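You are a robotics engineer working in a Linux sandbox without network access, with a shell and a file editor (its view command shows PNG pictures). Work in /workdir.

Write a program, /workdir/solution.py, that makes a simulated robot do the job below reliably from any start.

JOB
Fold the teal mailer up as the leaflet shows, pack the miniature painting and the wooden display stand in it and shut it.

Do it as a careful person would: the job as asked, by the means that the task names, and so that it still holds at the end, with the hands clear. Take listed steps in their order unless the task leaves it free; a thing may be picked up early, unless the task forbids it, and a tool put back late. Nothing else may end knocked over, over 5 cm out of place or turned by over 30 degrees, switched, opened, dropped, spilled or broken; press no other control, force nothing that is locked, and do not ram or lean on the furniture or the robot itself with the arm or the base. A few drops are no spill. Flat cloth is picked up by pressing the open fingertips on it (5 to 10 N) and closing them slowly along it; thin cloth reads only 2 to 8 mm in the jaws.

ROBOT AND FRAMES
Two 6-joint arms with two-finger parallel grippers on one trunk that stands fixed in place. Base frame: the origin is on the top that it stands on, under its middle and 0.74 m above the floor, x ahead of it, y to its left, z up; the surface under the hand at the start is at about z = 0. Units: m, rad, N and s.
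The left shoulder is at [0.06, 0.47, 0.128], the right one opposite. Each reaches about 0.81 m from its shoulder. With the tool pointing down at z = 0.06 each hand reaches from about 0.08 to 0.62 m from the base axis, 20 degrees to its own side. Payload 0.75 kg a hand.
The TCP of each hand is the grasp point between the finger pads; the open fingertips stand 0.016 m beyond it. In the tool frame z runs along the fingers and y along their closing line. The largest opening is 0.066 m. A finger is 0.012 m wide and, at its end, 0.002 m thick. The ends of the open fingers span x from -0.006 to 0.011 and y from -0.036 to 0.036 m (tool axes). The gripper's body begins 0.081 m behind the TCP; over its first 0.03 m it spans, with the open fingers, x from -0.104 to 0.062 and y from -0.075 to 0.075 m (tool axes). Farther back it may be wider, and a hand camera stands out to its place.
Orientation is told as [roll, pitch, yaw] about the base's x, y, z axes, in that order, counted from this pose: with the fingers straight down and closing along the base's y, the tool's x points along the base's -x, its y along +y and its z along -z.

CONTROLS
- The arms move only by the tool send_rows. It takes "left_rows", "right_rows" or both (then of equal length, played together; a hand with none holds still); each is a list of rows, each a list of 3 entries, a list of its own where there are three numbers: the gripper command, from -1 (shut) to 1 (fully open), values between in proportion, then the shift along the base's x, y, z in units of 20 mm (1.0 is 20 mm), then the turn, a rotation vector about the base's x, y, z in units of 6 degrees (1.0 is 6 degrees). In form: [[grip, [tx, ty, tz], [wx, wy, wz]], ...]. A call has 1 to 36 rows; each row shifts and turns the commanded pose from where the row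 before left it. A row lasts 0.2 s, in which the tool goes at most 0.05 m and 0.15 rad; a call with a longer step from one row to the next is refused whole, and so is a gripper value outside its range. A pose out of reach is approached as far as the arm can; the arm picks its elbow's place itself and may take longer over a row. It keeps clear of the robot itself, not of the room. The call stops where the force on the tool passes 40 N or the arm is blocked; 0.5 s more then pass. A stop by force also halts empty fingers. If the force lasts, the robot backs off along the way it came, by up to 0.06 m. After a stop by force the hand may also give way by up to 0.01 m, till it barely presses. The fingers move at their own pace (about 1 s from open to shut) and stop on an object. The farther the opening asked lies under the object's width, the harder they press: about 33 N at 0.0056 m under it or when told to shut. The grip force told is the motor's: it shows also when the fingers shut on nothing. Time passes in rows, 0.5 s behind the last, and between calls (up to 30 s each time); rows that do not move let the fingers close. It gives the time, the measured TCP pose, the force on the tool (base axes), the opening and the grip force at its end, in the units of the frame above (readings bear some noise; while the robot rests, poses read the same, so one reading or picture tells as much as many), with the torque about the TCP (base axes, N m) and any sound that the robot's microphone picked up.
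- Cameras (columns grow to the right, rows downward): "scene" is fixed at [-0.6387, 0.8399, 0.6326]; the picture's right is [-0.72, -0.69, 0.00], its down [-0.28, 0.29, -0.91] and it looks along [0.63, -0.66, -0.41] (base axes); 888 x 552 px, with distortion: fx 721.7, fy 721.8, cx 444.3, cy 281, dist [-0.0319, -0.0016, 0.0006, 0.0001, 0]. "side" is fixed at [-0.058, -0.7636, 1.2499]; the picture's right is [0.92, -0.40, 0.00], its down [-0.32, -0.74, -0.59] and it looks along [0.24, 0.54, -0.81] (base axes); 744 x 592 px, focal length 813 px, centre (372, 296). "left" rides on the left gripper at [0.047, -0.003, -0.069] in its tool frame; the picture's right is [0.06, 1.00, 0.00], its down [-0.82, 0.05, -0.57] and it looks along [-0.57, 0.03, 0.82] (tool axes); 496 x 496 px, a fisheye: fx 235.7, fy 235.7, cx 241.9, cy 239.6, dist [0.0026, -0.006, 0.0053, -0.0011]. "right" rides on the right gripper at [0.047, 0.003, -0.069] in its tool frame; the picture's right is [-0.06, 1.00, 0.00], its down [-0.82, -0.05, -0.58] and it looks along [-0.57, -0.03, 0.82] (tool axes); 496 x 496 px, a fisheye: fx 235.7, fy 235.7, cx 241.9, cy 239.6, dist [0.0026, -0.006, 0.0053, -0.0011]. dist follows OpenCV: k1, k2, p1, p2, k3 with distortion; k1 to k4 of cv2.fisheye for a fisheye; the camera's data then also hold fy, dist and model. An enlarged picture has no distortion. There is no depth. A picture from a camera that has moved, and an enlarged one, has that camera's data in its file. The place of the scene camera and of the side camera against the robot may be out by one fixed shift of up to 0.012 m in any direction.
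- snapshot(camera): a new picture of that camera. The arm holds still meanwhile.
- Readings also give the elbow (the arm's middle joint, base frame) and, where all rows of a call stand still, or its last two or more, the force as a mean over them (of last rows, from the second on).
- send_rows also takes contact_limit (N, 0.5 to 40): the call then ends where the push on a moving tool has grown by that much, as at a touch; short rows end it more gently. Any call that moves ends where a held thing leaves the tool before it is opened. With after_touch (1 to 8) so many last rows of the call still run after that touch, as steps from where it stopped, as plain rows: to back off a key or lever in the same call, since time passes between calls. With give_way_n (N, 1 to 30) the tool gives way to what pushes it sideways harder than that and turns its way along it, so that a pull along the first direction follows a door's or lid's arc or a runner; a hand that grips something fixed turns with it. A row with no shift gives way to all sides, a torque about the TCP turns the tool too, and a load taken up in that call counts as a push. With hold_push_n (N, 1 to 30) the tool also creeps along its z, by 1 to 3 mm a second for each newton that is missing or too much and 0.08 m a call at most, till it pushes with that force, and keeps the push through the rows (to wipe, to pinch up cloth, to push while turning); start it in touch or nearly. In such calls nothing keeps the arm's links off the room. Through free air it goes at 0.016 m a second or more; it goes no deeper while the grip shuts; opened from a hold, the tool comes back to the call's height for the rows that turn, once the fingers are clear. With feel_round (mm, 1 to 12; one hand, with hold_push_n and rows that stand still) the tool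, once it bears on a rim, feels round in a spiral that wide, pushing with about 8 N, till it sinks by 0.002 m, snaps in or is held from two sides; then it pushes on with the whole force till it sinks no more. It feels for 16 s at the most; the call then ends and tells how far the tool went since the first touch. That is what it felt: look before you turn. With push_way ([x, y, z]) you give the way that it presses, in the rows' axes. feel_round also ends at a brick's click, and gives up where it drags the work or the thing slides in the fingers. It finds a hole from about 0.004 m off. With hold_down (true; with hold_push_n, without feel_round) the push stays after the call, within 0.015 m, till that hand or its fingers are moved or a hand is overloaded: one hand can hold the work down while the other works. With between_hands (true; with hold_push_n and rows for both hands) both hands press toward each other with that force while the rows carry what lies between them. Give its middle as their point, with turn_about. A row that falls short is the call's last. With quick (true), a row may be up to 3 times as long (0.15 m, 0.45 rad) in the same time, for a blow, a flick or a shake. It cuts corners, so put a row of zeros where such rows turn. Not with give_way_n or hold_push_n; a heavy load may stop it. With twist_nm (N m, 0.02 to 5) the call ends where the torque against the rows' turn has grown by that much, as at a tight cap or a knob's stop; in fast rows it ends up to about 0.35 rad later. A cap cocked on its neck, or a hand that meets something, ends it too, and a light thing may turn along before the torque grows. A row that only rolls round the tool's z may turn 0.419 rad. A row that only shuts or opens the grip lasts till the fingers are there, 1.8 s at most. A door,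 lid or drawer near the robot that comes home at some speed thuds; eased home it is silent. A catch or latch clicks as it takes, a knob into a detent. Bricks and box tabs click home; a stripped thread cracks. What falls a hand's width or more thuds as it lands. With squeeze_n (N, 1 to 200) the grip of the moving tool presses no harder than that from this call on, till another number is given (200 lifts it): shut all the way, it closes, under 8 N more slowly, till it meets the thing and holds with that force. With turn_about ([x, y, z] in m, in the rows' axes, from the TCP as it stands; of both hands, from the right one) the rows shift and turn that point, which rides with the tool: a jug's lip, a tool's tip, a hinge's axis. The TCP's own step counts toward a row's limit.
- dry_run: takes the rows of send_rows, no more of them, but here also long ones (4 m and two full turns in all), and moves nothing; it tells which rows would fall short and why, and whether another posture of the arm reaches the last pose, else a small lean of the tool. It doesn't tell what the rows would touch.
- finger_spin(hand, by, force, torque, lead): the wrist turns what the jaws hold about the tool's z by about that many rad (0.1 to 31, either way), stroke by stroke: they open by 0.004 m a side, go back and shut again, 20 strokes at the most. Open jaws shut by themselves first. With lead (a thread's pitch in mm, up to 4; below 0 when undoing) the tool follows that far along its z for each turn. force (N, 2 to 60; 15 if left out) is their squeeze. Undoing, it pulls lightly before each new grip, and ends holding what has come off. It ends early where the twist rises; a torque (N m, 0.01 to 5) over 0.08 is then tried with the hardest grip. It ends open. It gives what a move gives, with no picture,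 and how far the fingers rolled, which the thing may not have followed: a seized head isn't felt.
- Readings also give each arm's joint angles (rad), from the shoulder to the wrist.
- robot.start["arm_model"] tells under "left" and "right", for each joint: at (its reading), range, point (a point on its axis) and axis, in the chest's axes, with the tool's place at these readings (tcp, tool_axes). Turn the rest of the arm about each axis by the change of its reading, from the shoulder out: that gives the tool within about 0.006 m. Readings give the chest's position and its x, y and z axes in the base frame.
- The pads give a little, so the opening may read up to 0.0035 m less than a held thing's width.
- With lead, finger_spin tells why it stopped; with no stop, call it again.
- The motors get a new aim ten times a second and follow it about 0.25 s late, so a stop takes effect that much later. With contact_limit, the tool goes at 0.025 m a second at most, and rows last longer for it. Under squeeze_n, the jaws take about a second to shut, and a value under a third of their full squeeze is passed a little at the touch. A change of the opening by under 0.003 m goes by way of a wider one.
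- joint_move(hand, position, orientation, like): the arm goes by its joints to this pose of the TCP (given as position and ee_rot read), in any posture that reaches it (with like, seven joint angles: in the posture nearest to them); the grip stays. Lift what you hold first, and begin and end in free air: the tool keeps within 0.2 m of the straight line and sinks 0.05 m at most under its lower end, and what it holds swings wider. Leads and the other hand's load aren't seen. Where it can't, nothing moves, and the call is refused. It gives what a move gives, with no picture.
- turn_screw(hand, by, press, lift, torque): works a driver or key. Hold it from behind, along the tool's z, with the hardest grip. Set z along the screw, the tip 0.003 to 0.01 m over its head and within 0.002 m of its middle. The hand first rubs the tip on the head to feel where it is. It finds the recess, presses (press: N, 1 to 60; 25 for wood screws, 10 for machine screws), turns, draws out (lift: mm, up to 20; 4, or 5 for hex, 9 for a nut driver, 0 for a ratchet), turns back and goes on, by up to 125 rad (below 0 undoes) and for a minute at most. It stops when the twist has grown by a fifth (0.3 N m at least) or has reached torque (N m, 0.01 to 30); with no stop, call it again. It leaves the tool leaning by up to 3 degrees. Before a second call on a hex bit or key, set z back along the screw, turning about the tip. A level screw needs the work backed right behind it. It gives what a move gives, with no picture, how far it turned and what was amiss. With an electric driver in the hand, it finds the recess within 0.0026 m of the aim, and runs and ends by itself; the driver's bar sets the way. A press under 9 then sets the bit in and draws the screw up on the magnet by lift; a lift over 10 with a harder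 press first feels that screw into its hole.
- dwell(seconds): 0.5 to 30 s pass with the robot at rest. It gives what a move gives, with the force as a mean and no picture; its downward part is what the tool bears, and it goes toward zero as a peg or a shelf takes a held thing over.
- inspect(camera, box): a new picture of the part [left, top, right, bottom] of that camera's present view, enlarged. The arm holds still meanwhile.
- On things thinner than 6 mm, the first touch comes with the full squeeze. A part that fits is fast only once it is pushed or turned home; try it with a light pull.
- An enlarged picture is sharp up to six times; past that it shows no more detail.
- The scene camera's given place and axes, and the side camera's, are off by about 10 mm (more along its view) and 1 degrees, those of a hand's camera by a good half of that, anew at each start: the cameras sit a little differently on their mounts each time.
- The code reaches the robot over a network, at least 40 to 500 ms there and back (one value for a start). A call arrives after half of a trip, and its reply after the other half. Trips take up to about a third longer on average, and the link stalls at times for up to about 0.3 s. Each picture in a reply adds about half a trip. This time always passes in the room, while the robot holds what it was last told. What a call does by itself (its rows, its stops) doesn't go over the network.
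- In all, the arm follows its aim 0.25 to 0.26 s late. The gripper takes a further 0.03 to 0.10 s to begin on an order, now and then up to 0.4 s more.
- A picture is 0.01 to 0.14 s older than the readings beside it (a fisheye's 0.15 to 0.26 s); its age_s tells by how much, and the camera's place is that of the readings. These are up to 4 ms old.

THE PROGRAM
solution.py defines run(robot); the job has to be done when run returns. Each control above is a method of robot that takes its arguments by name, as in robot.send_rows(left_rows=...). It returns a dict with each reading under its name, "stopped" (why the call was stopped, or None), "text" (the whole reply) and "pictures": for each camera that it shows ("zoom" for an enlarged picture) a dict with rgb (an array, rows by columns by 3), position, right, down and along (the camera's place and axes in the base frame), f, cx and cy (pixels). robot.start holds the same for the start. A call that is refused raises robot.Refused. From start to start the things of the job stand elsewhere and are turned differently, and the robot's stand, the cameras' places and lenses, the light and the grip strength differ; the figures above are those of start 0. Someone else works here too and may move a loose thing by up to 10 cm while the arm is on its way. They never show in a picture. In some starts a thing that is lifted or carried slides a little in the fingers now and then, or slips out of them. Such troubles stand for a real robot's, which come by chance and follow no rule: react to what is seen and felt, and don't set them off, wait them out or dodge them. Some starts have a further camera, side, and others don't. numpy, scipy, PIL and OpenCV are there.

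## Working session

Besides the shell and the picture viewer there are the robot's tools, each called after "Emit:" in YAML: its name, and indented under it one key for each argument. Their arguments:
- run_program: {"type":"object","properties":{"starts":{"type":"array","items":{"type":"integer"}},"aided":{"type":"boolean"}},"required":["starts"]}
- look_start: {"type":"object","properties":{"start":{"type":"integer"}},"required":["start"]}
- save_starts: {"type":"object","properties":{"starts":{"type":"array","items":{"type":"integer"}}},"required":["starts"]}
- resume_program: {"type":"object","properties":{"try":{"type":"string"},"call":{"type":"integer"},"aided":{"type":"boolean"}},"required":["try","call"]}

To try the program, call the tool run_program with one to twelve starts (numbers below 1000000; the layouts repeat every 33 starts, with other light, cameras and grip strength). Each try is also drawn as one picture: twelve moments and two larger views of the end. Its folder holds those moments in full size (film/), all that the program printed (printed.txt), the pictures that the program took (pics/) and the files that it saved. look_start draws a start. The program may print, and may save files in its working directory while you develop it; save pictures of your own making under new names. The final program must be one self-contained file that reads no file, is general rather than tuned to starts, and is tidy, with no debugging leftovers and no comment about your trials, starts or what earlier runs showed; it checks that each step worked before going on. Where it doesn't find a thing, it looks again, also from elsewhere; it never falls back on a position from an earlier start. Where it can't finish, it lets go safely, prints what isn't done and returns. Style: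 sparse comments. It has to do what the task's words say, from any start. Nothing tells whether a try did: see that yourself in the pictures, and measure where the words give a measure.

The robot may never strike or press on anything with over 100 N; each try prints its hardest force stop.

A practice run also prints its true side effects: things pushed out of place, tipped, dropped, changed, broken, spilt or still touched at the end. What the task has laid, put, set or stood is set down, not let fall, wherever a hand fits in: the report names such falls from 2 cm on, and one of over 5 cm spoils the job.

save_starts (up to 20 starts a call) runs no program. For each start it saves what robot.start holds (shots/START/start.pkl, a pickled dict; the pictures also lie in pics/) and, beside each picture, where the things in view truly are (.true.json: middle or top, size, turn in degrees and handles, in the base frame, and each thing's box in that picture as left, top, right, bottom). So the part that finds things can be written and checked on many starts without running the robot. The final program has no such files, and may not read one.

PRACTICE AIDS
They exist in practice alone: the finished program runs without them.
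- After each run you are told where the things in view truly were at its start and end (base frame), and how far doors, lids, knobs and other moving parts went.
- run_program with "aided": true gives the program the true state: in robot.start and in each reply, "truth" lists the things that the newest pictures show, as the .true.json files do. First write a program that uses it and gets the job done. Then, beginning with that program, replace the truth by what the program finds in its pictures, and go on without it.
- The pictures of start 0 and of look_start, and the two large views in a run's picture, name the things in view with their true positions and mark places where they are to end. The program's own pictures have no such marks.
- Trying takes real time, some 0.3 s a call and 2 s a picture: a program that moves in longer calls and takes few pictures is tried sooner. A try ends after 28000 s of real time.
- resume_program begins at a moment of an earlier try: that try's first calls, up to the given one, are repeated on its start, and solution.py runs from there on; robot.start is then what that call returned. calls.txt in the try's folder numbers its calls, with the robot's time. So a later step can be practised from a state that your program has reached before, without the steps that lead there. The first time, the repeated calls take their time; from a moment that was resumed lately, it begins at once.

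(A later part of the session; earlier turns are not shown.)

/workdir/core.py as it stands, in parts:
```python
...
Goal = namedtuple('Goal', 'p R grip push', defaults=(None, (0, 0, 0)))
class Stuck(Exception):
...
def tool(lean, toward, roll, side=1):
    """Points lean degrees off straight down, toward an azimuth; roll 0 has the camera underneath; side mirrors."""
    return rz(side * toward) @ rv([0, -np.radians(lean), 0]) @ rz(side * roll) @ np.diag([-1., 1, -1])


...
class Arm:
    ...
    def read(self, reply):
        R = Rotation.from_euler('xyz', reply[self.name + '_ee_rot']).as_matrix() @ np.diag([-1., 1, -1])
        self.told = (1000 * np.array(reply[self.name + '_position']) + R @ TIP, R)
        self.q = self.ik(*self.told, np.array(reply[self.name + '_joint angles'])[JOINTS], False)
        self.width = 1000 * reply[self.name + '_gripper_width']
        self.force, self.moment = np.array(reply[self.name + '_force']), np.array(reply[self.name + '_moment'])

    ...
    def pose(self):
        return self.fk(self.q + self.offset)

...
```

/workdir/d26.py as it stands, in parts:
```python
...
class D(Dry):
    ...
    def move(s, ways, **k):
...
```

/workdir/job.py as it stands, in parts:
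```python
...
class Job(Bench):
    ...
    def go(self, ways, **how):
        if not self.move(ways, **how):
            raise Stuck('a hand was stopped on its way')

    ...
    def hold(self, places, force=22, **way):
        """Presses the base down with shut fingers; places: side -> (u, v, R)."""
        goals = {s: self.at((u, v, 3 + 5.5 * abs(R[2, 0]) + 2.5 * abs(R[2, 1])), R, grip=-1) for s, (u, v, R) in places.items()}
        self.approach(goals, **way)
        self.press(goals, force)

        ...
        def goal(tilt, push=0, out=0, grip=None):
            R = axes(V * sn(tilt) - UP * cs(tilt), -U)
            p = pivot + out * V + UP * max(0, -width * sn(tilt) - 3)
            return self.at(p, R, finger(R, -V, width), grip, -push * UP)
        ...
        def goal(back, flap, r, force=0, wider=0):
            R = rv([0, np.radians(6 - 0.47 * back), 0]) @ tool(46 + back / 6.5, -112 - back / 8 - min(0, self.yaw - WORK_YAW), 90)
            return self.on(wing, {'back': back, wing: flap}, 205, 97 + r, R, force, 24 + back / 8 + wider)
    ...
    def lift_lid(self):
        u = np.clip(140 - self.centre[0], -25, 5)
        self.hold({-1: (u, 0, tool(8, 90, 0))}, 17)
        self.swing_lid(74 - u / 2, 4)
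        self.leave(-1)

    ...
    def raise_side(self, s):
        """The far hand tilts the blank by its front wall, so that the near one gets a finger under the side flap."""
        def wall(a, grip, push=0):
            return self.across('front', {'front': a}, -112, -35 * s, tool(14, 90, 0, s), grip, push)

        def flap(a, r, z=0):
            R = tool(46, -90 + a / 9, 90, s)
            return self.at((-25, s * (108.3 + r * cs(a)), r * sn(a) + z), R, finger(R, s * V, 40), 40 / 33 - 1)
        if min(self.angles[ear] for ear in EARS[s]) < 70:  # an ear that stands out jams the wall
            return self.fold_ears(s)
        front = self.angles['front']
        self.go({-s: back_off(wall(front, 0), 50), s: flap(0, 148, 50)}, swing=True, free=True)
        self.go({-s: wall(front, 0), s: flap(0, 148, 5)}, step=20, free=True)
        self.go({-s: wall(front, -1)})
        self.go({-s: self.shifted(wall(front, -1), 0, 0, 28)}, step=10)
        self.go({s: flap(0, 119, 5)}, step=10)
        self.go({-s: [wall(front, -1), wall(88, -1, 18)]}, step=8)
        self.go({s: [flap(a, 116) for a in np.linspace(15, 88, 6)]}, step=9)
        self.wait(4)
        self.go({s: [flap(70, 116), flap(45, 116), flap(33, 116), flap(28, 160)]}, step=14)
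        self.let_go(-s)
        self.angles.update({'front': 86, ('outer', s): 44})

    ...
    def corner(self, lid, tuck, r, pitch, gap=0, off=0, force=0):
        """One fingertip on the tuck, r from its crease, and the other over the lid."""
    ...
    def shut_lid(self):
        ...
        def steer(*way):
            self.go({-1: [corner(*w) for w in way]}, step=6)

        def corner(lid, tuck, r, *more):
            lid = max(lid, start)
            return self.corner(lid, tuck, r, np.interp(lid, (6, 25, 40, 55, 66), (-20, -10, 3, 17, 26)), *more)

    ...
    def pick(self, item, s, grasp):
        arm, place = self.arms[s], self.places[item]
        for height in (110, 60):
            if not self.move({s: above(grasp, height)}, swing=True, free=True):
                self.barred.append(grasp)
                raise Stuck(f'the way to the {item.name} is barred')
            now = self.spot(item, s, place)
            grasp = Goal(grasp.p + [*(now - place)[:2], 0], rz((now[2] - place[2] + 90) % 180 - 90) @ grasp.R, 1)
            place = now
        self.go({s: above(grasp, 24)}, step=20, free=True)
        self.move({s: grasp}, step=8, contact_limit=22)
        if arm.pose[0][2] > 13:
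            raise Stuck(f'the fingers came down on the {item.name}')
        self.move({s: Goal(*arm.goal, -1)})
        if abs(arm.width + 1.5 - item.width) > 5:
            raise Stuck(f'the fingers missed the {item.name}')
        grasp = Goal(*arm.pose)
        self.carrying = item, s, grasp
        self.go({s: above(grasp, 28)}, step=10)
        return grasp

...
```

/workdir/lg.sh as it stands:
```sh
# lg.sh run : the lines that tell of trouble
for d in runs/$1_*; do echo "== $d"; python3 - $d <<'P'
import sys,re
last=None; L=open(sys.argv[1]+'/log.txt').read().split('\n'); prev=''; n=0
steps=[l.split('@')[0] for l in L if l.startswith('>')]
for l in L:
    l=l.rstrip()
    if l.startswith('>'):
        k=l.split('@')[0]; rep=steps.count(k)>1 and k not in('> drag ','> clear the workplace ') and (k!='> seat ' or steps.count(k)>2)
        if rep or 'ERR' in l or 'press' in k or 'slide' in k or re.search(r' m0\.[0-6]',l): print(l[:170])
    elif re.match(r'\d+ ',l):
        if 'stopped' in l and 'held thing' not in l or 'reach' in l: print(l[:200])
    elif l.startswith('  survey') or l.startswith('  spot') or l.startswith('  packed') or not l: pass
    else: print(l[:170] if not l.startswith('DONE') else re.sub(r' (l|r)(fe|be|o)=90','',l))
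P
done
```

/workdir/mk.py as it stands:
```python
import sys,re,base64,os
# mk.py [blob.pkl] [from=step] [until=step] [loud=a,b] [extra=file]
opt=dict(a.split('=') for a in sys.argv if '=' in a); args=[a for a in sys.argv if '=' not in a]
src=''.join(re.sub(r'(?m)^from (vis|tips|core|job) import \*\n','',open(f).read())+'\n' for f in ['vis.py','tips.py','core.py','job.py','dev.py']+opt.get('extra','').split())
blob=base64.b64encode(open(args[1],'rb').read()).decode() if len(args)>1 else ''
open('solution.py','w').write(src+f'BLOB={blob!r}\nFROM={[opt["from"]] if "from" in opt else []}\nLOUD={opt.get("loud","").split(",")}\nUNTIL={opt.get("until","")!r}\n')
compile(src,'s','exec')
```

```bash
cd /workdir && for s in 241 247; do awk '/^> crease the left/{p=1} p' runs/092_start$s/log.txt | cut -c1-150; echo; done; bash lg.sh 092 | cut -c1-150
```

```text
> crease the left wing @423 Lid=2 lw=89 M=258,21,2,-5,t0  {lt: -9, li: 9, rt: -12, ri: 12} 
424 L[1 141 113] e[1 1 2] F[1 1 1] w0.0 Lid=1 
425 L[0 104 75] e[0 0 -1] F[-3 3 0] w0.0  
426 L[0 104 67] e[0 0 -1] F[2 -2 12] w0.0  
427 L[0 104 67] e[0 0 0] F[1 -2 20] w0.0 lt=92 li=88 
428 R[80 -9 260] e[-1 3 -1] F[-5 -6 -3] w46.0 lt=95 li=84 
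429 R[63 10 217] e[-1 0 -1] F[5 7 3] w46.0  
430 R[45 9 194] e[0 -1 2] F[5 6 3] w54.0 Lid=6 T=76 M=258,22,2,-5,t0 
   LF [ 2.6 -3.4 17.1] [ -0.3 103.5  66.2] [ 0.9  0.5  0.9  0.5  1.4 -0.5]
433 R[-5 9 143] e[8 -1 9] F[2 4 4] w54.0 Lid=33 T=109 
   LF [ 1.6 -3.2 19.6] [ -0.3 103.4  66.2] [ 1.2  0.3  1.4  0.1  0.9 -0.3]
436 R[-23 9 100] e[9 -1 9] F[-2 1 4] w50.7 Lid=58 T=120 
438 snapshot T=118
   LF [ 2.6 -2.5 19. ] [ -0.3 103.4  66.2] [ 1.4  0.3  1.6 -0.6  0.7  0.2]
439 R[-28 11 79] e[4 1 9] F[-2 -1 6] w56.0 Lid=72 T=116 
   LF [ 1.8 -1.8 18.4] [ -0.3 103.4  66.2] [ 1.4  0.4  1.7 -0.6  0.7  0.2]
442 R[-40 10 87] e[11 0 5] F[1 -4 2] w64.2 B=89 Lid=80 T=95 rw=89 
   LF [ 1.1 -1.7 19.2] [ -0.5 103.5  66.2] [ 1.2  0.4  1.5  0.4  0.9 -0.4]
445 R[-50 6 70] e[6 -4 -4] F[1 -1 13] w63.5 Lid=93 T=86 
   LF [ 2.4 -2.4 18.6] [ -0.5 103.5  66.2] [ 1.2  0.4  1.6  0.4  0.8 -0.5]
449 R[-56 10 87] e[0 0 1] F[1 1 -2] w63.6  
   LF [ 1.4 -2.9 20.4] [ -0.6 103.6  66.2] [ 1.2  0.4  1.5  0.4  0.9 -0.4]
452 L[0 154 118] e[0 0 2] F[2 -2 -1] w0.0 R[-43 -19 151] e[2 0 2] F[1 1 -3] w63.6  
> tuck the lid in @457   {lt: -13, li: 14, rt: -12, ri: 12} 
DONE 992.7 F=87 B=89 Lid=93 T=86 lfe=90 lbe=90 lo=90 lt=95 li=84 lw=89 rfe=90 rbe=90 ro=90 rt=93 ri=86 rw=89 M=258,22,2,-5,t0

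> crease the left wing @467 Lid=-1 lw=90 rt=93 ri=86 M=220,11,2,-3,t0  {lt: -12, li: 12, rt: -13, ri: 12} 
468 L[-2 144 114] e[-2 4 3] F[1 0 3] w0.2  
469 L[1 103 74] e[1 -1 -2] F[-2 2 0] w0.2  
470 L[0 102 65] e[0 -2 -3] F[-1 0 14] w0.2 Lid=0 M=220,12,2,-3,t0 
471 L[0 101 65] e[0 -3 0] F[-2 2 22] w0.2  
472 R[83 -12 257] e[-2 -1 -4] F[-4 -6 -4] w46.3  
473 R[69 10 229] e[0 0 9] F[0 -1 1] w46.3  
474 R[47 12 194] e[1 2 2] F[2 3 1] w53.5 Lid=6 T=78 
   LF [-1.   1.2 24.3] [ -0.2 101.2  64.6] [ 1.   0.5  1.1  0.5  1.4 -0.6]
477 R[-7 11 142] e[5 1 9] F[0 4 5] w54.0 B=91 Lid=31 T=106 
   LF [-1.1  0.3 23.6] [ -0.2 101.2  64.5] [ 1.2  0.3  1.5  0.   0.9 -0.4]
480 R[-26 12 97] e[6 2 6] F[-2 0 3] w54.1 Lid=58 T=115 lw=92 
481 snapshot Lid=59 T=119
482 snapshot Lid=58 T=116
   LF [ 0.1  1.  24.6] [ -0.1 101.1  64.5] [ 1.5  0.3  1.7 -0.7  0.8  0.2]
483 R[-29 12 78] e[3 2 7] F[-1 1 4] w54.8 Lid=72 T=114 
485 snapshot T=113 lw=93
   LF [-2.2  1.3 24.2] [ -0.1 101.1  64.5] [ 1.5  0.3  1.7 -0.7  0.7  0.2]
486 R[-43 11 86] e[9 1 4] F[0 -4 2] w65.9 Lid=80 T=97 lw=95 
   LF [-1.3  1.6 24. ] [ -0.1 101.1  64.4] [ 1.2  0.3  1.6  0.3  0.9 -0.5]
489 R[-50 8 71] e[7 -2 -3] F[2 1 11] w65.9 Lid=91 T=89 lt=95 lw=92 
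490 snapshot lw=90
   LF [-0.4  1.6 23.5] [ -0.1 101.3  64.4] [ 1.2  0.4  1.6  0.3  0.8 -0.5]
493 R[-59 10 87] e[-3 0 2] F[0 0 -3] w65.9  
   LF [-0.3  0.8 23.5] [ -0.1 101.2  64.4] [ 1.3  0.3  1.6  0.3  0.9 -0.5]
496 L[1 151 116] e[1 -2 1] F[3 -2 -1] w0.2 R[-45 -18 149] e[0 1 1] F[1 1 -3] w65.9 lt=94 li=85 M=221,14,2,-3,t0 
> tuck the lid in @501   {lt: -12, li: 13, rt: -12, ri: 12} 
DONE 1188.7 F=87 B=91 Lid=91 T=89 lfe=90 lbe=90 lo=90 lt=94 li=85 lw=90 rfe=90 rbe=90 ro=90 rt=93 ri=86 rw=89 M=221,14,2,-3,t0

== runs/092_start241
cal 24 [158.   3.  -3.] [-7.   3.9  0.3] sights [2.1 0.5] [2.6 0.1]
   LF [ 2.6 -3.4 17.1] [ -0.3 103.5  66.2] [ 0.9  0.5  0.9  0.5  1.4 -0.5]
   LF [ 1.6 -3.2 19.6] [ -0.3 103.4  66.2] [ 1.2  0.3  1.4  0.1  0.9 -0.3]
   LF [ 2.6 -2.5 19. ] [ -0.3 103.4  66.2] [ 1.4  0.3  1.6 -0.6  0.7  0.2]
   LF [ 1.8 -1.8 18.4] [ -0.3 103.4  66.2] [ 1.4  0.4  1.7 -0.6  0.7  0.2]
   LF [ 1.1 -1.7 19.2] [ -0.5 103.5  66.2] [ 1.2  0.4  1.5  0.4  0.9 -0.4]
   LF [ 2.4 -2.4 18.6] [ -0.5 103.5  66.2] [ 1.2  0.4  1.6  0.4  0.8 -0.5]
   LF [ 1.4 -2.9 20.4] [ -0.6 103.6  66.2] [ 1.2  0.4  1.5  0.4  0.9 -0.4]
DONE 992.7 F=87 B=89 Lid=93 T=86 lt=95 li=84 lw=89 rt=93 ri=86 rw=89 M=258,22,2,-5,t0
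== runs/092_start247
cal 25 [205. -46.  29.] [ 8.8  0.4 -0.1] sights [2.3 0.5] [3.4 0.5]
  aside display stand [ 214. -343.  177.] [240.  14.   0.]
   LF [-1.   1.2 24.3] [ -0.2 101.2  64.6] [ 1.   0.5  1.1  0.5  1.4 -0.6]
   LF [-1.1  0.3 23.6] [ -0.2 101.2  64.5] [ 1.2  0.3  1.5  0.   0.9 -0.4]
   LF [ 0.1  1.  24.6] [ -0.1 101.1  64.5] [ 1.5  0.3  1.7 -0.7  0.8  0.2]
   LF [-2.2  1.3 24.2] [ -0.1 101.1  64.5] [ 1.5  0.3  1.7 -0.7  0.7  0.2]
   LF [-1.3  1.6 24. ] [ -0.1 101.1  64.4] [ 1.2  0.3  1.6  0.3  0.9 -0.5]
   LF [-0.4  1.6 23.5] [ -0.1 101.3  64.4] [ 1.2  0.4  1.6  0.3  0.8 -0.5]
   LF [-0.3  0.8 23.5] [ -0.1 101.2  64.4] [ 1.3  0.3  1.6  0.3  0.9 -0.5]
DONE 1188.7 F=87 B=91 Lid=91 T=89 lt=94 li=85 lw=90 rt=93 ri=86 rw=89 M=221,14,2,-3,t0
```

```bash
cd /workdir && cp job.py job_old8.py && python3 - <<'E'
s=open('job.py').read()
def rep(a,b):
    global s
    assert s.count(a)==1,a
    s=s.replace(a,b)
rep("self.hold({-1: (u, 0, tool(8, 90, 0))}, 17)","self.hold({-1: (u, 0, tool(8, 90, 0))}, 17 - 2 * self.retries)")
rep("self.move({s: Goal(*arm.goal, -1)})","self.move({s: [Goal(*arm.goal, -1)] * 3})")
rep("s: flap(0, 148, 5)}","s: flap(0, 148, 8)}")
rep("flap(0, 119, 5)","flap(0, 119, 7)")
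rep("""            self.go({-1: [corner(*w) for w in way]}, step=6)

""","""            self.go({-1: [corner(*w) for w in way]}, step=6)
            if np.linalg.norm(self.arms[-1].pose[0] - self.arms[-1].goal[0]) > 26:
                raise Stuck('the lid is caught')

""")
open('job.py','w').write(s)
E
python3 mk.py loud=again
```

```text
(no output)
```

Emit:
run_program:
  starts: [330,331,332,333,335,336,337,338,339,341,342,343]
  aided: true

```text
start 330: the program ran to its end; ended at 1077 s after 448 calls; force stops 0; side effects: none; picture: runs/093_start330/film.png
truly, at the start (base frame, m): teal mailer middle [0.192, 0.08, 0.002], turned -88.0 degrees; miniature painting middle [0.564, 0.304, 0.008], turned 17.0 degrees; teal mailer inside top [0.196, 0.08, 0.003], turned -88.0 degrees; wooden display stand middle [0.053, -0.289, 0.008], turned -129.0 degrees; teal mailer left lid wing middle [0.384, 0.206, 0.002], turned to 0.0 degrees (shut 90.0, open 0.0); teal mailer right back ear middle [0.292, -0.052, 0.002], turned to 0.0 degrees (shut 90.0, open 0.0); teal mailer left back ear middle [0.285, 0.217, 0.002], turned to 0.0 degrees (shut 90.0, open 0.0); teal mailer right lid wing middle [0.391, -0.035, 0.002], turned to 0.0 degrees (shut 90.0, open 0.0); orange colour block middle [0.338, -0.24, 0.008], turned -7.0 degrees; teal mailer right wall top middle [0.196, -0.095, 0.002], turned to 0.0 degrees (shut 90.0, open 0.0); teal mailer right inner wall middle [0.197, -0.129, 0.002], turned to 0.0 degrees (shut 90.0, open 0.0); teal mailer right outer wall middle [0.196, -0.06, 0.002], turned to 0.0 degrees (shut 90.0, open 0.0); teal mailer lid middle [0.386, 0.085, 0.002], turned to -0.0 degrees (shut 90.0, open 0.0); teal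 mailer back wall middle [0.29, 0.082, 0.002], turned to -0.0 degrees (shut 90.0, open 0.0); teal mailer left outer wall middle [0.188, 0.22, 0.002], turned to 0.0 degrees (shut 90.0, open 0.0); teal mailer left wall top middle [0.187, 0.255, 0.002], turned to 0.0 degrees (shut 90.0, open 0.0)
truly, at the end (base frame, m): teal mailer middle [0.24, 0.029, 0.002], turned -89.0 degrees; miniature painting middle [0.237, 0.063, 0.011], turned 1.0 degrees; teal mailer inside top [0.244, 0.029, 0.003], turned -89.0 degrees; wooden display stand middle [0.241, -0.007, 0.011], turned 1.0 degrees; teal mailer left wall top middle [0.238, 0.134, 0.064], turned to 93.7 degrees (shut 90.0, open 0.0); teal mailer left front ear middle [0.2, 0.133, 0.033], turned to 89.6 degrees (shut 90.0, open 0.0); teal mailer left lid wing middle [0.237, 0.126, 0.039], turned to 89.3 degrees (shut 90.0, open 0.0); teal mailer left outer wall middle [0.237, 0.137, 0.033], turned to 89.6 degrees (shut 90.0, open 0.0); teal mailer left inner wall middle [0.238, 0.13, 0.033], turned to 85.7 degrees (shut 90.0, open 0.0); teal mailer right wall top middle [0.242, -0.076, 0.064], turned to 94.1 degrees (shut 90.0, open 0.0); teal mailer left back ear middle [0.273, 0.135, 0.031], turned to 89.6 degrees (shut 90.0, open 0.0); teal mailer right front ear middle [0.204, -0.077, 0.033], turned to 89.6 degrees (shut 90.0, open 0.0); teal mailer right outer wall middle [0.242, -0.08, 0.033], turned to 89.6 degrees (shut 90.0, open 0.0); teal mailer right lid wing middle [0.241, -0.068, 0.039], turned to 89.7 degrees (shut 90.0, open 0.0); teal mailer right inner wall middle [0.242, -0.072, 0.033], turned to 85.2 degrees (shut 90.0, open 0.0); teal mailer lid middle [0.24, 0.029, 0.062], turned to 90.8 degrees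 (shut 90.0, open 0.0)
truly, parts that move: teal mailer left lid wing turns from 90 (shut) to 0 (open) degrees: 0 at the start, 0 to 157.8 on the way, 89.3 at the end; teal mailer right back ear turns from 90 (shut) to 0 (open) degrees: 0 at the start, 0 to 141.8 on the way, 89.6 at the end; teal mailer left back ear turns from 90 (shut) to 0 (open) degrees: 0 at the start, 0 to 140.1 on the way, 89.6 at the end; teal mailer right lid wing turns from 90 (shut) to 0 (open) degrees: 0 at the start, 0 to 151.5 on the way, 89.7 at the end; teal mailer right wall top turns from 90 (shut) to 0 (open) degrees: 0 at the start, 0 to 99.5 on the way, 94.1 at the end; teal mailer right inner wall turns from 90 (shut) to 0 (open) degrees: 0 at the start, 0 to 109.9 on the way, 85.2 at the end; teal mailer right outer wall turns from 90 (shut) to 0 (open) degrees: 0 at the start, 0 to 90.4 on the way, 89.6 at the end; teal mailer lid turns from 90 (shut) to 0 (open) degrees: -0 at the start, -1.3 to 90.8 on the way, 90.8 at the end

start 331: the program ran to its end; ended at 1028 s after 497 calls; force stops 0; side effects: none; picture: runs/093_start331/film.png
truly, at the start (base frame, m): teal mailer middle [0.196, 0.064, 0.002], turned -57.0 degrees; miniature painting middle [0.272, 0.398, 0.008], turned 22.0 degrees; teal mailer inside top [0.2, 0.067, 0.003], turned -57.0 degrees; wooden display stand middle [0.106, -0.195, 0.008], turned 46.0 degrees; leaflet middle [0.543, -0.283, 0.133], turned -91.0 degrees; teal mailer left lid wing middle [0.294, 0.273, 0.002], turned to 0.0 degrees (shut 90.0, open 0.0); orange colour block middle [0.338, -0.24, 0.008], turned -7.0 degrees; teal mailer tuck flap middle [0.437, 0.222, 0.002], turned to -0.0 degrees (shut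 90.0, open 0.0); teal mailer lid middle [0.359, 0.171, 0.002], turned to -0.0 degrees (shut 90.0, open 0.0); blue colour block middle [0.538, 0.22, 0.008], turned -177.0 degrees; teal mailer left back ear middle [0.204, 0.23, 0.002], turned to 0.0 degrees (shut 90.0, open 0.0); teal mailer back wall middle [0.279, 0.118, 0.002], turned to -0.0 degrees (shut 90.0, open 0.0); teal mailer right lid wing middle [0.427, 0.071, 0.002], turned to 0.0 degrees (shut 90.0, open 0.0); teal mailer left outer wall middle [0.12, 0.182, 0.002], turned to 0.0 degrees (shut 90.0, open 0.0); teal mailer left wall top middle [0.101, 0.211, 0.002], turned to 0.0 degrees (shut 90.0, open 0.0); teal mailer right inner wall middle [0.311, -0.111, 0.002], turned to 0.0 degrees (shut 90.0, open 0.0)
truly, at the end (base frame, m): teal mailer middle [0.235, 0.038, 0.002], turned -97.0 degrees; miniature painting middle [0.238, 0.072, 0.011], turned 175.0 degrees; teal mailer inside top [0.239, 0.037, 0.003], turned -97.0 degrees; wooden display stand middle [0.232, 0.001, 0.011], turned -7.0 degrees; teal mailer left wall top middle [0.247, 0.142, 0.064], turned to 94.9 degrees (shut 90.0, open 0.0); teal mailer left front ear middle [0.209, 0.146, 0.033], turned to 89.6 degrees (shut 90.0, open 0.0); teal mailer left outer wall middle [0.247, 0.145, 0.033], turned to 89.6 degrees (shut 90.0, open 0.0); teal mailer left lid wing middle [0.251, 0.134, 0.039], turned to 88.6 degrees (shut 90.0, open 0.0); teal mailer left inner wall middle [0.246, 0.139, 0.033], turned to 84.8 degrees (shut 90.0, open 0.0); teal mailer right wall top middle [0.223, -0.067, 0.065], turned to 88.8 degrees (shut 90.0, open 0.0); teal mailer left back ear middle [0.285, 0.138, 0.034], turned to 89.6 degrees (shut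 90.0, open 0.0); teal mailer right front ear middle [0.185, -0.062, 0.033], turned to 89.6 degrees (shut 90.0, open 0.0); teal mailer right outer wall middle [0.222, -0.07, 0.033], turned to 89.5 degrees (shut 90.0, open 0.0); teal mailer right lid wing middle [0.228, -0.06, 0.039], turned to 89.1 degrees (shut 90.0, open 0.0); teal mailer lid middle [0.24, 0.037, 0.062], turned to 95.5 degrees (shut 90.0, open 0.0); teal mailer right inner wall middle [0.223, -0.063, 0.034], turned to 90.6 degrees (shut 90.0, open 0.0)
truly, parts that move: teal mailer left lid wing turns from 90 (shut) to 0 (open) degrees: 0 at the start, 0 to 148.9 on the way, 88.6 at the end; teal mailer tuck flap turns from 90 (shut) to 0 (open) degrees: -0 at the start, -0 to 114.4 on the way, 83.5 at the end; teal mailer lid turns from 90 (shut) to 0 (open) degrees: -0 at the start, -1.1 to 95.6 on the way, 95.5 at the end; teal mailer left back ear turns from 90 (shut) to 0 (open) degrees: 0 at the start, 0 to 138.8 on the way, 89.6 at the end; teal mailer back wall turns from 90 (shut) to 0 (open) degrees: -0 at the start, -0.1 to 89.2 on the way, 86.3 at the end; teal mailer right lid wing turns from 90 (shut) to 0 (open) degrees: 0 at the start, -0.3 to 154.2 on the way, 89.1 at the end; teal mailer left outer wall turns from 90 (shut) to 0 (open) degrees: 0 at the start, 0 to 90.4 on the way, 89.6 at the end; teal mailer left wall top turns from 90 (shut) to 0 (open) degrees: 0 at the start, 0 to 99.5 on the way, 94.9 at the end

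start 332: the program ran to its end; ended at 976 s after 449 calls; force stops 0; side effects: none; picture: runs/093_start332/film.png
truly, at the start (base frame, m): teal mailer middle [0.179, 0.086, 0.002], turned -96.0 degrees; miniature painting middle [0.418, 0.399, 0.008], turned -112.0 degrees; teal mailer inside top [0.183, 0.086, 0.003], turned -96.0 degrees; wooden display stand middle [0.162, -0.361, 0.008], turned -157.0 degrees; teal mailer right lid wing middle [0.361, -0.055, 0.002], turned to 0.0 degrees (shut 90.0, open 0.0); teal mailer right back ear middle [0.261, -0.058, 0.002], turned to 0.0 degrees (shut 90.0, open 0.0); teal mailer lid middle [0.373, 0.065, 0.002], turned to -0.0 degrees (shut 90.0, open 0.0); teal mailer back wall middle [0.277, 0.076, 0.002], turned to -0.0 degrees (shut 90.0, open 0.0); teal mailer tuck flap middle [0.465, 0.055, 0.002], turned to -0.0 degrees (shut 90.0, open 0.0); teal mailer left back ear middle [0.29, 0.21, 0.002], turned to 0.0 degrees (shut 90.0, open 0.0); teal mailer left lid wing middle [0.387, 0.185, 0.002], turned to 0.0 degrees (shut 90.0, open 0.0); teal mailer right outer wall middle [0.164, -0.053, 0.002], turned to 0.0 degrees (shut 90.0, open 0.0); teal mailer right wall top middle [0.16, -0.087, 0.002], turned to 0.0 degrees (shut 90.0, open 0.0); teal mailer left wall top middle [0.198, 0.26, 0.002], turned to 0.0 degrees (shut 90.0, open 0.0); teal mailer left inner wall middle [0.202, 0.294, 0.002], turned to 0.0 degrees (shut 90.0, open 0.0); teal mailer left outer wall middle [0.194, 0.226, 0.002], turned to 0.0 degrees (shut 90.0, open 0.0)
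truly, at the end (base frame, m): teal mailer middle [0.232, 0.01, 0.002], turned -96.0 degrees; miniature painting middle [0.235, 0.043, 0.011], turned -6.0 degrees; teal mailer inside top [0.236, 0.009, 0.003], turned -96.0 degrees; wooden display stand middle [0.227, -0.025, 0.011], turned -6.0 degrees; teal mailer left wall top middle [0.244, 0.114, 0.064], turned to 94.9 degrees (shut 90.0, open 0.0); teal mailer right wall top middle [0.221, -0.095, 0.064], turned to 94.4 degrees (shut 90.0, open 0.0); teal mailer left front ear middle [0.206, 0.118, 0.033], turned to 89.6 degrees (shut 90.0, open 0.0); teal mailer left outer wall middle [0.244, 0.117, 0.033], turned to 89.6 degrees (shut 90.0, open 0.0); teal mailer left lid wing middle [0.244, 0.106, 0.039], turned to 89.0 degrees (shut 90.0, open 0.0); teal mailer right front ear middle [0.183, -0.091, 0.033], turned to 89.6 degrees (shut 90.0, open 0.0); teal mailer right outer wall middle [0.22, -0.098, 0.033], turned to 89.6 degrees (shut 90.0, open 0.0); teal mailer left inner wall middle [0.243, 0.11, 0.033], turned to 84.4 degrees (shut 90.0, open 0.0); teal mailer right lid wing middle [0.223, -0.087, 0.039], turned to 89.0 degrees (shut 90.0, open 0.0); teal mailer right inner wall middle [0.221, -0.091, 0.033], turned to 84.9 degrees (shut 90.0, open 0.0); teal mailer right back ear middle [0.257, -0.099, 0.032], turned to 89.6 degrees (shut 90.0, open 0.0); teal mailer left back ear middle [0.28, 0.11, 0.032], turned to 89.6 degrees (shut 90.0, open 0.0)
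truly, parts that move: teal mailer right lid wing turns from 90 (shut) to 0 (open) degrees: 0 at the start, 0 to 152.9 on the way, 89 at the end; teal mailer right back ear turns from 90 (shut) to 0 (open) degrees: 0 at the start, 0 to 143.2 on the way, 89.6 at the end; teal mailer lid turns from 90 (shut) to 0 (open) degrees: -0 at the start, -2.1 to 92.3 on the way, 92.3 at the end; teal mailer back wall turns from 90 (shut) to 0 (open) degrees: -0 at the start, -0.1 to 132.4 on the way, 89.3 at the end; teal mailer tuck flap turns from 90 (shut) to 0 (open) degrees: -0 at the start, -0 to 119.4 on the way, 87.1 at the end; teal mailer left back ear turns from 90 (shut) to 0 (open) degrees: 0 at the start, 0 to 138.8 on the way, 89.6 at the end; teal mailer left lid wing turns from 90 (shut) to 0 (open) degrees: 0 at the start, 0 to 156.8 on the way, 89 at the end; teal mailer right outer wall turns from 90 (shut) to 0 (open) degrees: 0 at the start, 0 to 90.4 on the way, 89.6 at the end

start 333: the program ran to its end; ended at 1105 s after 472 calls; force stops 0; side effects: none; picture: runs/093_start333/film.png
truly, at the start (base frame, m): teal mailer middle [0.172, 0.101, 0.002], turned -78.0 degrees; miniature painting middle [0.294, 0.36, 0.008], turned -11.0 degrees; teal mailer inside top [0.176, 0.101, 0.003], turned -78.0 degrees; wooden display stand middle [0.028, -0.261, 0.008], turned 49.0 degrees; teal mailer right back ear middle [0.295, -0.011, 0.002], turned to 0.0 degrees (shut 90.0, open 0.0); teal mailer right lid wing middle [0.389, 0.023, 0.002], turned to 0.0 degrees (shut 90.0, open 0.0); teal mailer right outer wall middle [0.201, -0.036, 0.002], turned to 0.0 degrees (shut 90.0, open 0.0); teal mailer back wall middle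 [0.268, 0.121, 0.002], turned to -0.0 degrees (shut 90.0, open 0.0); teal mailer right wall top middle [0.208, -0.071, 0.002], turned to 0.0 degrees (shut 90.0, open 0.0); teal mailer right inner wall middle [0.216, -0.104, 0.002], turned to 0.0 degrees (shut 90.0, open 0.0); teal mailer lid middle [0.362, 0.141, 0.002], turned to -0.0 degrees (shut 90.0, open 0.0); teal mailer right front ear middle [0.106, -0.051, 0.002], turned to -0.0 degrees (shut 90.0, open 0.0); teal mailer tuck flap middle [0.453, 0.16, 0.002], turned to -0.0 degrees (shut 90.0, open 0.0); teal mailer front wall middle [0.077, 0.08, 0.002], turned to 0.0 degrees (shut 90.0, open 0.0); teal mailer left back ear middle [0.239, 0.253, 0.002], turned to 0.0 degrees (shut 90.0, open 0.0); orange colour block middle [0.338, -0.24, 0.008], turned -7.0 degrees
truly, at the end (base frame, m): teal mailer middle [0.242, 0.033, 0.002], turned -93.0 degrees; miniature painting middle [0.243, 0.068, 0.011], turned -2.0 degrees; teal mailer inside top [0.246, 0.033, 0.003], turned -93.0 degrees; wooden display stand middle [0.24, -0.003, 0.011], turned -3.0 degrees; teal mailer left wall top middle [0.247, 0.138, 0.064], turned to 94.9 degrees (shut 90.0, open 0.0); teal mailer left front ear middle [0.209, 0.14, 0.033], turned to 89.6 degrees (shut 90.0, open 0.0); teal mailer left lid wing middle [0.246, 0.131, 0.039], turned to 88.8 degrees (shut 90.0, open 0.0); teal mailer left outer wall middle [0.247, 0.142, 0.033], turned to 89.6 degrees (shut 90.0, open 0.0); teal mailer right wall top middle [0.237, -0.072, 0.064], turned to 91.3 degrees (shut 90.0, open 0.0); teal mailer left inner wall middle [0.247, 0.135, 0.033], turned to 84.6 degrees (shut 90.0, open 0.0); teal mailer left back ear middle [0.283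, 0.136, 0.031], turned to 89.6 degrees (shut 90.0, open 0.0); teal mailer right front ear middle [0.199, -0.07, 0.033], turned to 89.6 degrees (shut 90.0, open 0.0); teal mailer right outer wall middle [0.237, -0.075, 0.033], turned to 89.6 degrees (shut 90.0, open 0.0); teal mailer right lid wing middle [0.237, -0.064, 0.039], turned to 89.1 degrees (shut 90.0, open 0.0); teal mailer right inner wall middle [0.237, -0.068, 0.033], turned to 88.0 degrees (shut 90.0, open 0.0); orange colour block middle [0.338, -0.24, 0.008], turned -7.0 degrees
truly, parts that move: teal mailer right back ear turns from 90 (shut) to 0 (open) degrees: 0 at the start, 0 to 142.4 on the way, 89.6 at the end; teal mailer right lid wing turns from 90 (shut) to 0 (open) degrees: 0 at the start, -0.5 to 153.1 on the way, 89.1 at the end; teal mailer right outer wall turns from 90 (shut) to 0 (open) degrees: 0 at the start, 0 to 90.4 on the way, 89.6 at the end; teal mailer back wall turns from 90 (shut) to 0 (open) degrees: -0 at the start, -0.1 to 90.2 on the way, 90.1 at the end; teal mailer right wall top turns from 90 (shut) to 0 (open) degrees: 0 at the start, 0 to 99.7 on the way, 91.3 at the end; teal mailer right inner wall turns from 90 (shut) to 0 (open) degrees: 0 at the start, 0 to 106.8 on the way, 88 at the end; teal mailer lid turns from 90 (shut) to 0 (open) degrees: -0 at the start, -1.2 to 91.1 on the way, 91 at the end; teal mailer right front ear turns from 90 (shut) to 0 (open) degrees: -0 at the start, -46.9 to 139.4 on the way, 89.6 at the end

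start 335: the program ran to its end; ended at 1136 s after 505 calls; force stops 0; side effects: none; picture: runs/093_start335/film.png
truly, at the start (base frame, m): teal mailer middle [0.163, 0.096, 0.002], turned -82.0 degrees; miniature painting middle [0.271, 0.33, 0.008], turned 15.0 degrees; teal mailer inside top [0.167, 0.097, 0.003], turned -82.0 degrees; wooden display stand middle [0.188, -0.34, 0.008], turned 68.0 degrees; teal mailer right lid wing middle [0.373, 0.003, 0.002], turned to 0.0 degrees (shut 90.0, open 0.0); teal mailer right back ear middle [0.276, -0.025, 0.002], turned to 0.0 degrees (shut 90.0, open 0.0); teal mailer left lid wing middle [0.341, 0.242, 0.002], turned to 0.0 degrees (shut 90.0, open 0.0); teal mailer lid middle [0.355, 0.122, 0.002], turned to -0.0 degrees (shut 90.0, open 0.0); teal mailer left back ear middle [0.24, 0.243, 0.002], turned to 0.0 degrees (shut 90.0, open 0.0); teal mailer back wall middle [0.26, 0.109, 0.002], turned to -0.0 degrees (shut 90.0, open 0.0); teal mailer right outer wall middle [0.181, -0.043, 0.002], turned to 0.0 degrees (shut 90.0, open 0.0); teal mailer right wall top middle [0.186, -0.077, 0.002], turned to 0.0 degrees (shut 90.0, open 0.0); teal mailer right inner wall middle [0.191, -0.111, 0.002], turned to 0.0 degrees (shut 90.0, open 0.0); teal mailer tuck flap middle [0.447, 0.135, 0.002], turned to -0.0 degrees (shut 90.0, open 0.0); orange colour block middle [0.338, -0.24, 0.008], turned -7.0 degrees; teal mailer left outer wall middle [0.144, 0.235, 0.002], turned to 0.0 degrees (shut 90.0, open 0.0)
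truly, at the end (base frame, m): teal mailer middle [0.245, 0.038, 0.002], turned -93.0 degrees; miniature painting middle [0.248, 0.072, 0.011], turned 177.0 degrees; teal mailer inside top [0.249, 0.038, 0.003], turned -93.0 degrees; wooden display stand middle [0.245, 0.001, 0.011], turned 177.0 degrees; teal mailer left wall top middle [0.25, 0.143, 0.064], turned to 94.9 degrees (shut 90.0, open 0.0); teal mailer left front ear middle [0.212, 0.145, 0.033], turned to 89.6 degrees (shut 90.0, open 0.0); teal mailer left lid wing middle [0.249, 0.135, 0.039], turned to 89.7 degrees (shut 90.0, open 0.0); teal mailer left outer wall middle [0.25, 0.146, 0.033], turned to 89.6 degrees (shut 90.0, open 0.0); teal mailer left inner wall middle [0.25, 0.139, 0.033], turned to 84.5 degrees (shut 90.0, open 0.0); teal mailer right wall top middle [0.239, -0.067, 0.064], turned to 91.5 degrees (shut 90.0, open 0.0); teal mailer left back ear middle [0.286, 0.141, 0.031], turned to 89.6 degrees (shut 90.0, open 0.0); teal mailer right front ear middle [0.201, -0.065, 0.033], turned to 89.6 degrees (shut 90.0, open 0.0); teal mailer lid middle [0.245, 0.038, 0.062], turned to 90.8 degrees (shut 90.0, open 0.0); teal mailer right outer wall middle [0.239, -0.071, 0.033], turned to 89.6 degrees (shut 90.0, open 0.0); teal mailer right lid wing middle [0.239, -0.059, 0.039], turned to 89.0 degrees (shut 90.0, open 0.0); teal mailer right inner wall middle [0.24, -0.063, 0.033], turned to 87.9 degrees (shut 90.0, open 0.0)
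truly, parts that move: teal mailer right lid wing turns from 90 (shut) to 0 (open) degrees: 0 at the start, 0 to 152.5 on the way, 89 at the end; teal mailer right back ear turns from 90 (shut) to 0 (open) degrees: 0 at the start, 0 to 140.2 on the way, 89.6 at the end; teal mailer left lid wing turns from 90 (shut) to 0 (open) degrees: 0 at the start, 0 to 155.1 on the way, 89.7 at the end; teal mailer lid turns from 90 (shut) to 0 (open) degrees: -0 at the start, -2.7 to 90.8 on the way, 90.8 at the end; teal mailer left back ear turns from 90 (shut) to 0 (open) degrees: 0 at the start, 0 to 136.1 on the way, 89.6 at the end; teal mailer back wall turns from 90 (shut) to 0 (open) degrees: -0 at the start, -0.1 to 91.2 on the way, 91.2 at the end; teal mailer right outer wall turns from 90 (shut) to 0 (open) degrees: 0 at the start, 0 to 90.4 on the way, 89.6 at the end; teal mailer right wall top turns from 90 (shut) to 0 (open) degrees: 0 at the start, 0 to 98.7 on the way, 91.5 at the end

start 336: the program ran to its end; ended at 1016 s after 486 calls; force stops 0; side effects: none; picture: runs/093_start336/film.png
truly, at the start (base frame, m): teal mailer middle [0.204, 0.03, 0.002], turned -68.0 degrees; miniature painting middle [0.344, 0.318, 0.008], turned -21.0 degrees; teal mailer inside top [0.207, 0.031, 0.003], turned -68.0 degrees; wooden display stand middle [0.133, -0.251, 0.008], turned 138.0 degrees; teal mailer right back ear middle [0.344, -0.058, 0.002], turned to 0.0 degrees (shut 90.0, open 0.0); teal mailer right wall top middle [0.27, -0.132, 0.002], turned to 0.0 degrees (shut 90.0, open 0.0); teal mailer right outer wall middle [0.257, -0.1, 0.002], turned to 0.0 degrees (shut 90.0, open 0.0); teal mailer right inner wall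 middle [0.283, -0.164, 0.002], turned to 0.0 degrees (shut 90.0, open 0.0); teal mailer right lid wing middle [0.431, -0.008, 0.002], turned to 0.0 degrees (shut 90.0, open 0.0); orange colour block middle [0.338, -0.24, 0.008], turned -7.0 degrees; teal mailer back wall middle [0.295, 0.067, 0.002], turned to -0.0 degrees (shut 90.0, open 0.0); teal mailer right front ear middle [0.165, -0.131, 0.002], turned to -0.0 degrees (shut 90.0, open 0.0); teal mailer lid middle [0.384, 0.103, 0.002], turned to -0.0 degrees (shut 90.0, open 0.0); leaflet middle [0.515, -0.306, 0.133], turned -92.0 degrees; teal mailer left lid wing middle [0.34, 0.216, 0.002], turned to 0.0 degrees (shut 90.0, open 0.0); teal mailer left back ear middle [0.243, 0.191, 0.002], turned to 0.0 degrees (shut 90.0, open 0.0)
truly, at the end (base frame, m): teal mailer middle [0.229, 0.044, 0.002], turned -95.0 degrees; miniature painting middle [0.231, 0.081, 0.011], turned -5.0 degrees; teal mailer inside top [0.233, 0.044, 0.003], turned -95.0 degrees; wooden display stand middle [0.225, 0.008, 0.011], turned -6.0 degrees; teal mailer left wall top middle [0.239, 0.149, 0.064], turned to 94.9 degrees (shut 90.0, open 0.0); teal mailer left front ear middle [0.201, 0.153, 0.033], turned to 89.6 degrees (shut 90.0, open 0.0); teal mailer left lid wing middle [0.237, 0.141, 0.039], turned to 89.5 degrees (shut 90.0, open 0.0); teal mailer left outer wall middle [0.239, 0.152, 0.033], turned to 89.6 degrees (shut 90.0, open 0.0); teal mailer left inner wall middle [0.238, 0.146, 0.033], turned to 85.4 degrees (shut 90.0, open 0.0); teal mailer right wall top middle [0.219, -0.06, 0.064], turned to 91.8 degrees (shut 90.0, open 0.0); teal mailer left back ear middle [0.274, 0.146, 0.031], turned to 89.6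 degrees (shut 90.0, open 0.0); teal mailer lid middle [0.229, 0.044, 0.062], turned to 90.8 degrees (shut 90.0, open 0.0); teal mailer right outer wall middle [0.218, -0.064, 0.033], turned to 89.6 degrees (shut 90.0, open 0.0); teal mailer right front ear middle [0.181, -0.057, 0.033], turned to 89.6 degrees (shut 90.0, open 0.0); teal mailer right lid wing middle [0.219, -0.053, 0.039], turned to 89.0 degrees (shut 90.0, open 0.0); teal mailer right inner wall middle [0.219, -0.057, 0.033], turned to 87.5 degrees (shut 90.0, open 0.0)
truly, parts that move: teal mailer right back ear turns from 90 (shut) to 0 (open) degrees: 0 at the start, 0 to 142 on the way, 89.5 at the end; teal mailer right wall top turns from 90 (shut) to 0 (open) degrees: 0 at the start, 0 to 98.9 on the way, 91.8 at the end; teal mailer right outer wall turns from 90 (shut) to 0 (open) degrees: 0 at the start, 0 to 90.4 on the way, 89.6 at the end; teal mailer right inner wall turns from 90 (shut) to 0 (open) degrees: 0 at the start, 0 to 108.8 on the way, 87.5 at the end; teal mailer right lid wing turns from 90 (shut) to 0 (open) degrees: 0 at the start, -0.4 to 158 on the way, 89 at the end; teal mailer back wall turns from 90 (shut) to 0 (open) degrees: -0 at the start, -0.1 to 91.2 on the way, 91.2 at the end; teal mailer right front ear turns from 90 (shut) to 0 (open) degrees: -0 at the start, -45.7 to 136.3 on the way, 89.6 at the end; teal mailer lid turns from 90 (shut) to 0 (open) degrees: -0 at the start, -3.8 to 90.8 on the way, 90.8 at the end

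start 337: the program ran to its end; ended at 1012 s after 447 calls; force stops 0; side effects: none; picture: runs/093_start337/film.png
truly, at the start (base frame, m): teal mailer middle [0.187, 0.011, 0.002], turned -71.0 degrees; miniature painting middle [0.406, 0.289, 0.008], turned -6.0 degrees; teal mailer inside top [0.19, 0.012, 0.003], turned -71.0 degrees; wooden display stand middle [0.095, -0.231, 0.008], turned -52.0 degrees; teal mailer right back ear middle [0.322, -0.085, 0.002], turned to 0.0 degrees (shut 90.0, open 0.0); teal mailer right wall top middle [0.244, -0.155, 0.002], turned to 0.0 degrees (shut 90.0, open 0.0); teal mailer right inner wall middle [0.255, -0.187, 0.002], turned to 0.0 degrees (shut 90.0, open 0.0); orange colour block middle [0.338, -0.24, 0.008], turned -7.0 degrees; teal mailer right outer wall middle [0.232, -0.122, 0.002], turned to 0.0 degrees (shut 90.0, open 0.0); teal mailer right lid wing middle [0.411, -0.039, 0.002], turned to 0.0 degrees (shut 90.0, open 0.0); teal mailer left lid wing middle [0.333, 0.189, 0.002], turned to 0.0 degrees (shut 90.0, open 0.0); teal mailer lid middle [0.37, 0.074, 0.002], turned to -0.0 degrees (shut 90.0, open 0.0); teal mailer left back ear middle [0.234, 0.17, 0.002], turned to 0.0 degrees (shut 90.0, open 0.0); teal mailer back wall middle [0.279, 0.043, 0.002], turned to -0.0 degrees (shut 90.0, open 0.0); teal mailer right front ear middle [0.139, -0.148, 0.002], turned to -0.0 degrees (shut 90.0, open 0.0); teal mailer tuck flap middle [0.458, 0.105, 0.002], turned to -0.0 degrees (shut 90.0, open 0.0)
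truly, at the end (base frame, m): teal mailer middle [0.239, 0.045, 0.002], turned -94.0 degrees; miniature painting middle [0.239, 0.078, 0.011], turned -3.0 degrees; teal mailer inside top [0.243, 0.045, 0.003], turned -94.0 degrees; wooden display stand middle [0.238, 0.01, 0.011], turned 177.0 degrees; teal mailer left wall top middle [0.247, 0.15, 0.064], turned to 93.7 degrees (shut 90.0, open 0.0); teal mailer left front ear middle [0.209, 0.153, 0.033], turned to 89.6 degrees (shut 90.0, open 0.0); teal mailer left lid wing middle [0.246, 0.142, 0.039], turned to 89.0 degrees (shut 90.0, open 0.0); teal mailer left outer wall middle [0.247, 0.153, 0.033], turned to 89.6 degrees (shut 90.0, open 0.0); teal mailer left inner wall middle [0.246, 0.146, 0.033], turned to 85.6 degrees (shut 90.0, open 0.0); teal mailer left back ear middle [0.283, 0.147, 0.031], turned to 89.6 degrees (shut 90.0, open 0.0); teal mailer right wall top middle [0.232, -0.06, 0.064], turned to 92.6 degrees (shut 90.0, open 0.0); teal mailer lid middle [0.24, 0.045, 0.062], turned to 90.8 degrees (shut 90.0, open 0.0); teal mailer right front ear middle [0.194, -0.057, 0.033], turned to 89.6 degrees (shut 90.0, open 0.0); teal mailer front wall middle [0.172, 0.05, 0.033], turned to 87.6 degrees (shut 90.0, open 0.0); teal mailer tuck flap middle [0.175, 0.05, 0.032], turned to 88.8 degrees (shut 90.0, open 0.0); teal mailer right outer wall middle [0.232, -0.063, 0.033], turned to 89.6 degrees (shut 90.0, open 0.0)
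truly, parts that move: teal mailer right back ear turns from 90 (shut) to 0 (open) degrees: 0 at the start, -0.1 to 137.4 on the way, 89.5 at the end; teal mailer right wall top turns from 90 (shut) to 0 (open) degrees: 0 at the start, 0 to 98.5 on the way, 92.6 at the end; teal mailer right inner wall turns from 90 (shut) to 0 (open) degrees: 0 at the start, 0 to 110.4 on the way, 86.2 at the end; teal mailer right outer wall turns from 90 (shut) to 0 (open) degrees: 0 at the start, 0 to 90.4 on the way, 89.6 at the end; teal mailer right lid wing turns from 90 (shut) to 0 (open) degrees: 0 at the start, 0 to 157.3 on the way, 89 at the end; teal mailer left lid wing turns from 90 (shut) to 0 (open) degrees: 0 at the start, 0 to 158.7 on the way, 89 at the end; teal mailer lid turns from 90 (shut) to 0 (open) degrees: -0 at the start, -3.1 to 90.8 on the way, 90.8 at the end; teal mailer left back ear turns from 90 (shut) to 0 (open) degrees: 0 at the start, 0 to 138.4 on the way, 89.6 at the end

start 338: the program ran to its end; ended at 1150 s after 475 calls; force stops 0; side effects: none; picture: runs/093_start338/film.png
truly, at the start (base frame, m): teal mailer middle [0.174, 0.028, 0.002], turned -60.0 degrees; miniature painting middle [0.346, 0.367, 0.008], turned 132.0 degrees; teal mailer inside top [0.177, 0.03, 0.003], turned -60.0 degrees; wooden display stand middle [0.239, -0.435, 0.008], turned -142.0 degrees; teal mailer tuck flap middle [0.422, 0.173, 0.002], turned to -0.0 degrees (shut 90.0, open 0.0); teal mailer lid middle [0.342, 0.126, 0.002], turned to -0.0 degrees (shut 90.0, open 0.0); teal mailer left lid wing middle [0.282, 0.231, 0.002], turned to 0.0 degrees (shut 90.0, open 0.0); teal mailer right inner wall middle [0.279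, -0.152, 0.002], turned to 0.0 degrees (shut 90.0, open 0.0); teal mailer right wall top middle [0.262, -0.123, 0.002], turned to 0.0 degrees (shut 90.0, open 0.0); teal mailer right outer wall middle [0.244, -0.093, 0.002], turned to 0.0 degrees (shut 90.0, open 0.0); teal mailer back wall middle [0.258, 0.078, 0.002], turned to -0.0 degrees (shut 90.0, open 0.0); blue colour block middle [0.538, 0.17, 0.008], turned -177.0 degrees; orange colour block middle [0.338, -0.29, 0.008], turned -7.0 degrees; teal mailer left back ear middle [0.189, 0.194, 0.002], turned to 0.0 degrees (shut 90.0, open 0.0); teal mailer right back ear middle [0.325, -0.039, 0.002], turned to 0.0 degrees (shut 90.0, open 0.0); teal mailer right lid wing middle [0.404, 0.023, 0.002], turned to 0.0 degrees (shut 90.0, open 0.0)
truly, at the end (base frame, m): teal mailer middle [0.245, 0.004, 0.002], turned -95.0 degrees; miniature painting middle [0.252, 0.038, 0.011], turned 176.0 degrees; teal mailer inside top [0.249, 0.003, 0.003], turned -95.0 degrees; wooden display stand middle [0.243, -0.032, 0.011], turned -5.0 degrees; teal mailer right wall top middle [0.236, -0.101, 0.064], turned to 91.1 degrees (shut 90.0, open 0.0); teal mailer left wall top middle [0.255, 0.108, 0.064], turned to 93.6 degrees (shut 90.0, open 0.0); teal mailer right front ear middle [0.198, -0.098, 0.033], turned to 89.6 degrees (shut 90.0, open 0.0); teal mailer left front ear middle [0.217, 0.112, 0.033], turned to 89.6 degrees (shut 90.0, open 0.0); teal mailer right outer wall middle [0.236, -0.104, 0.033], turned to 89.6 degrees (shut 90.0, open 0.0); teal mailer right lid wing middle [0.236, -0.093, 0.039], turned to 91.0 degrees (shut 90.0, open 0.0); teal mailer right inner wall middle [0.236, -0.097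, 0.033], turned to 88.2 degrees (shut 90.0, open 0.0); teal mailer left outer wall middle [0.255, 0.112, 0.033], turned to 89.6 degrees (shut 90.0, open 0.0); teal mailer left lid wing middle [0.254, 0.101, 0.039], turned to 89.3 degrees (shut 90.0, open 0.0); teal mailer left inner wall middle [0.255, 0.105, 0.033], turned to 85.8 degrees (shut 90.0, open 0.0); teal mailer right back ear middle [0.272, -0.104, 0.031], turned to 89.6 degrees (shut 90.0, open 0.0); teal mailer left back ear middle [0.291, 0.105, 0.031], turned to 89.6 degrees (shut 90.0, open 0.0)
truly, parts that move: teal mailer tuck flap turns from 90 (shut) to 0 (open) degrees: -0 at the start, -0 to 120.5 on the way, 88.8 at the end; teal mailer lid turns from 90 (shut) to 0 (open) degrees: -0 at the start, -3.4 to 90.8 on the way, 90.8 at the end; teal mailer left lid wing turns from 90 (shut) to 0 (open) degrees: 0 at the start, 0 to 156.6 on the way, 89.3 at the end; teal mailer right inner wall turns from 90 (shut) to 0 (open) degrees: 0 at the start, 0 to 109.3 on the way, 88.2 at the end; teal mailer right wall top turns from 90 (shut) to 0 (open) degrees: 0 at the start, 0 to 99.5 on the way, 91.1 at the end; teal mailer right outer wall turns from 90 (shut) to 0 (open) degrees: 0 at the start, 0 to 90.4 on the way, 89.6 at the end; teal mailer back wall turns from 90 (shut) to 0 (open) degrees: -0 at the start, -0.1 to 132.2 on the way, 91.2 at the end; teal mailer left back ear turns from 90 (shut) to 0 (open) degrees: 0 at the start, 0 to 140 on the way, 89.6 at the end

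start 339: the program ran to its end; ended at 956 s after 445 calls; force stops 0; side effects: none; picture: runs/093_start339/film.png
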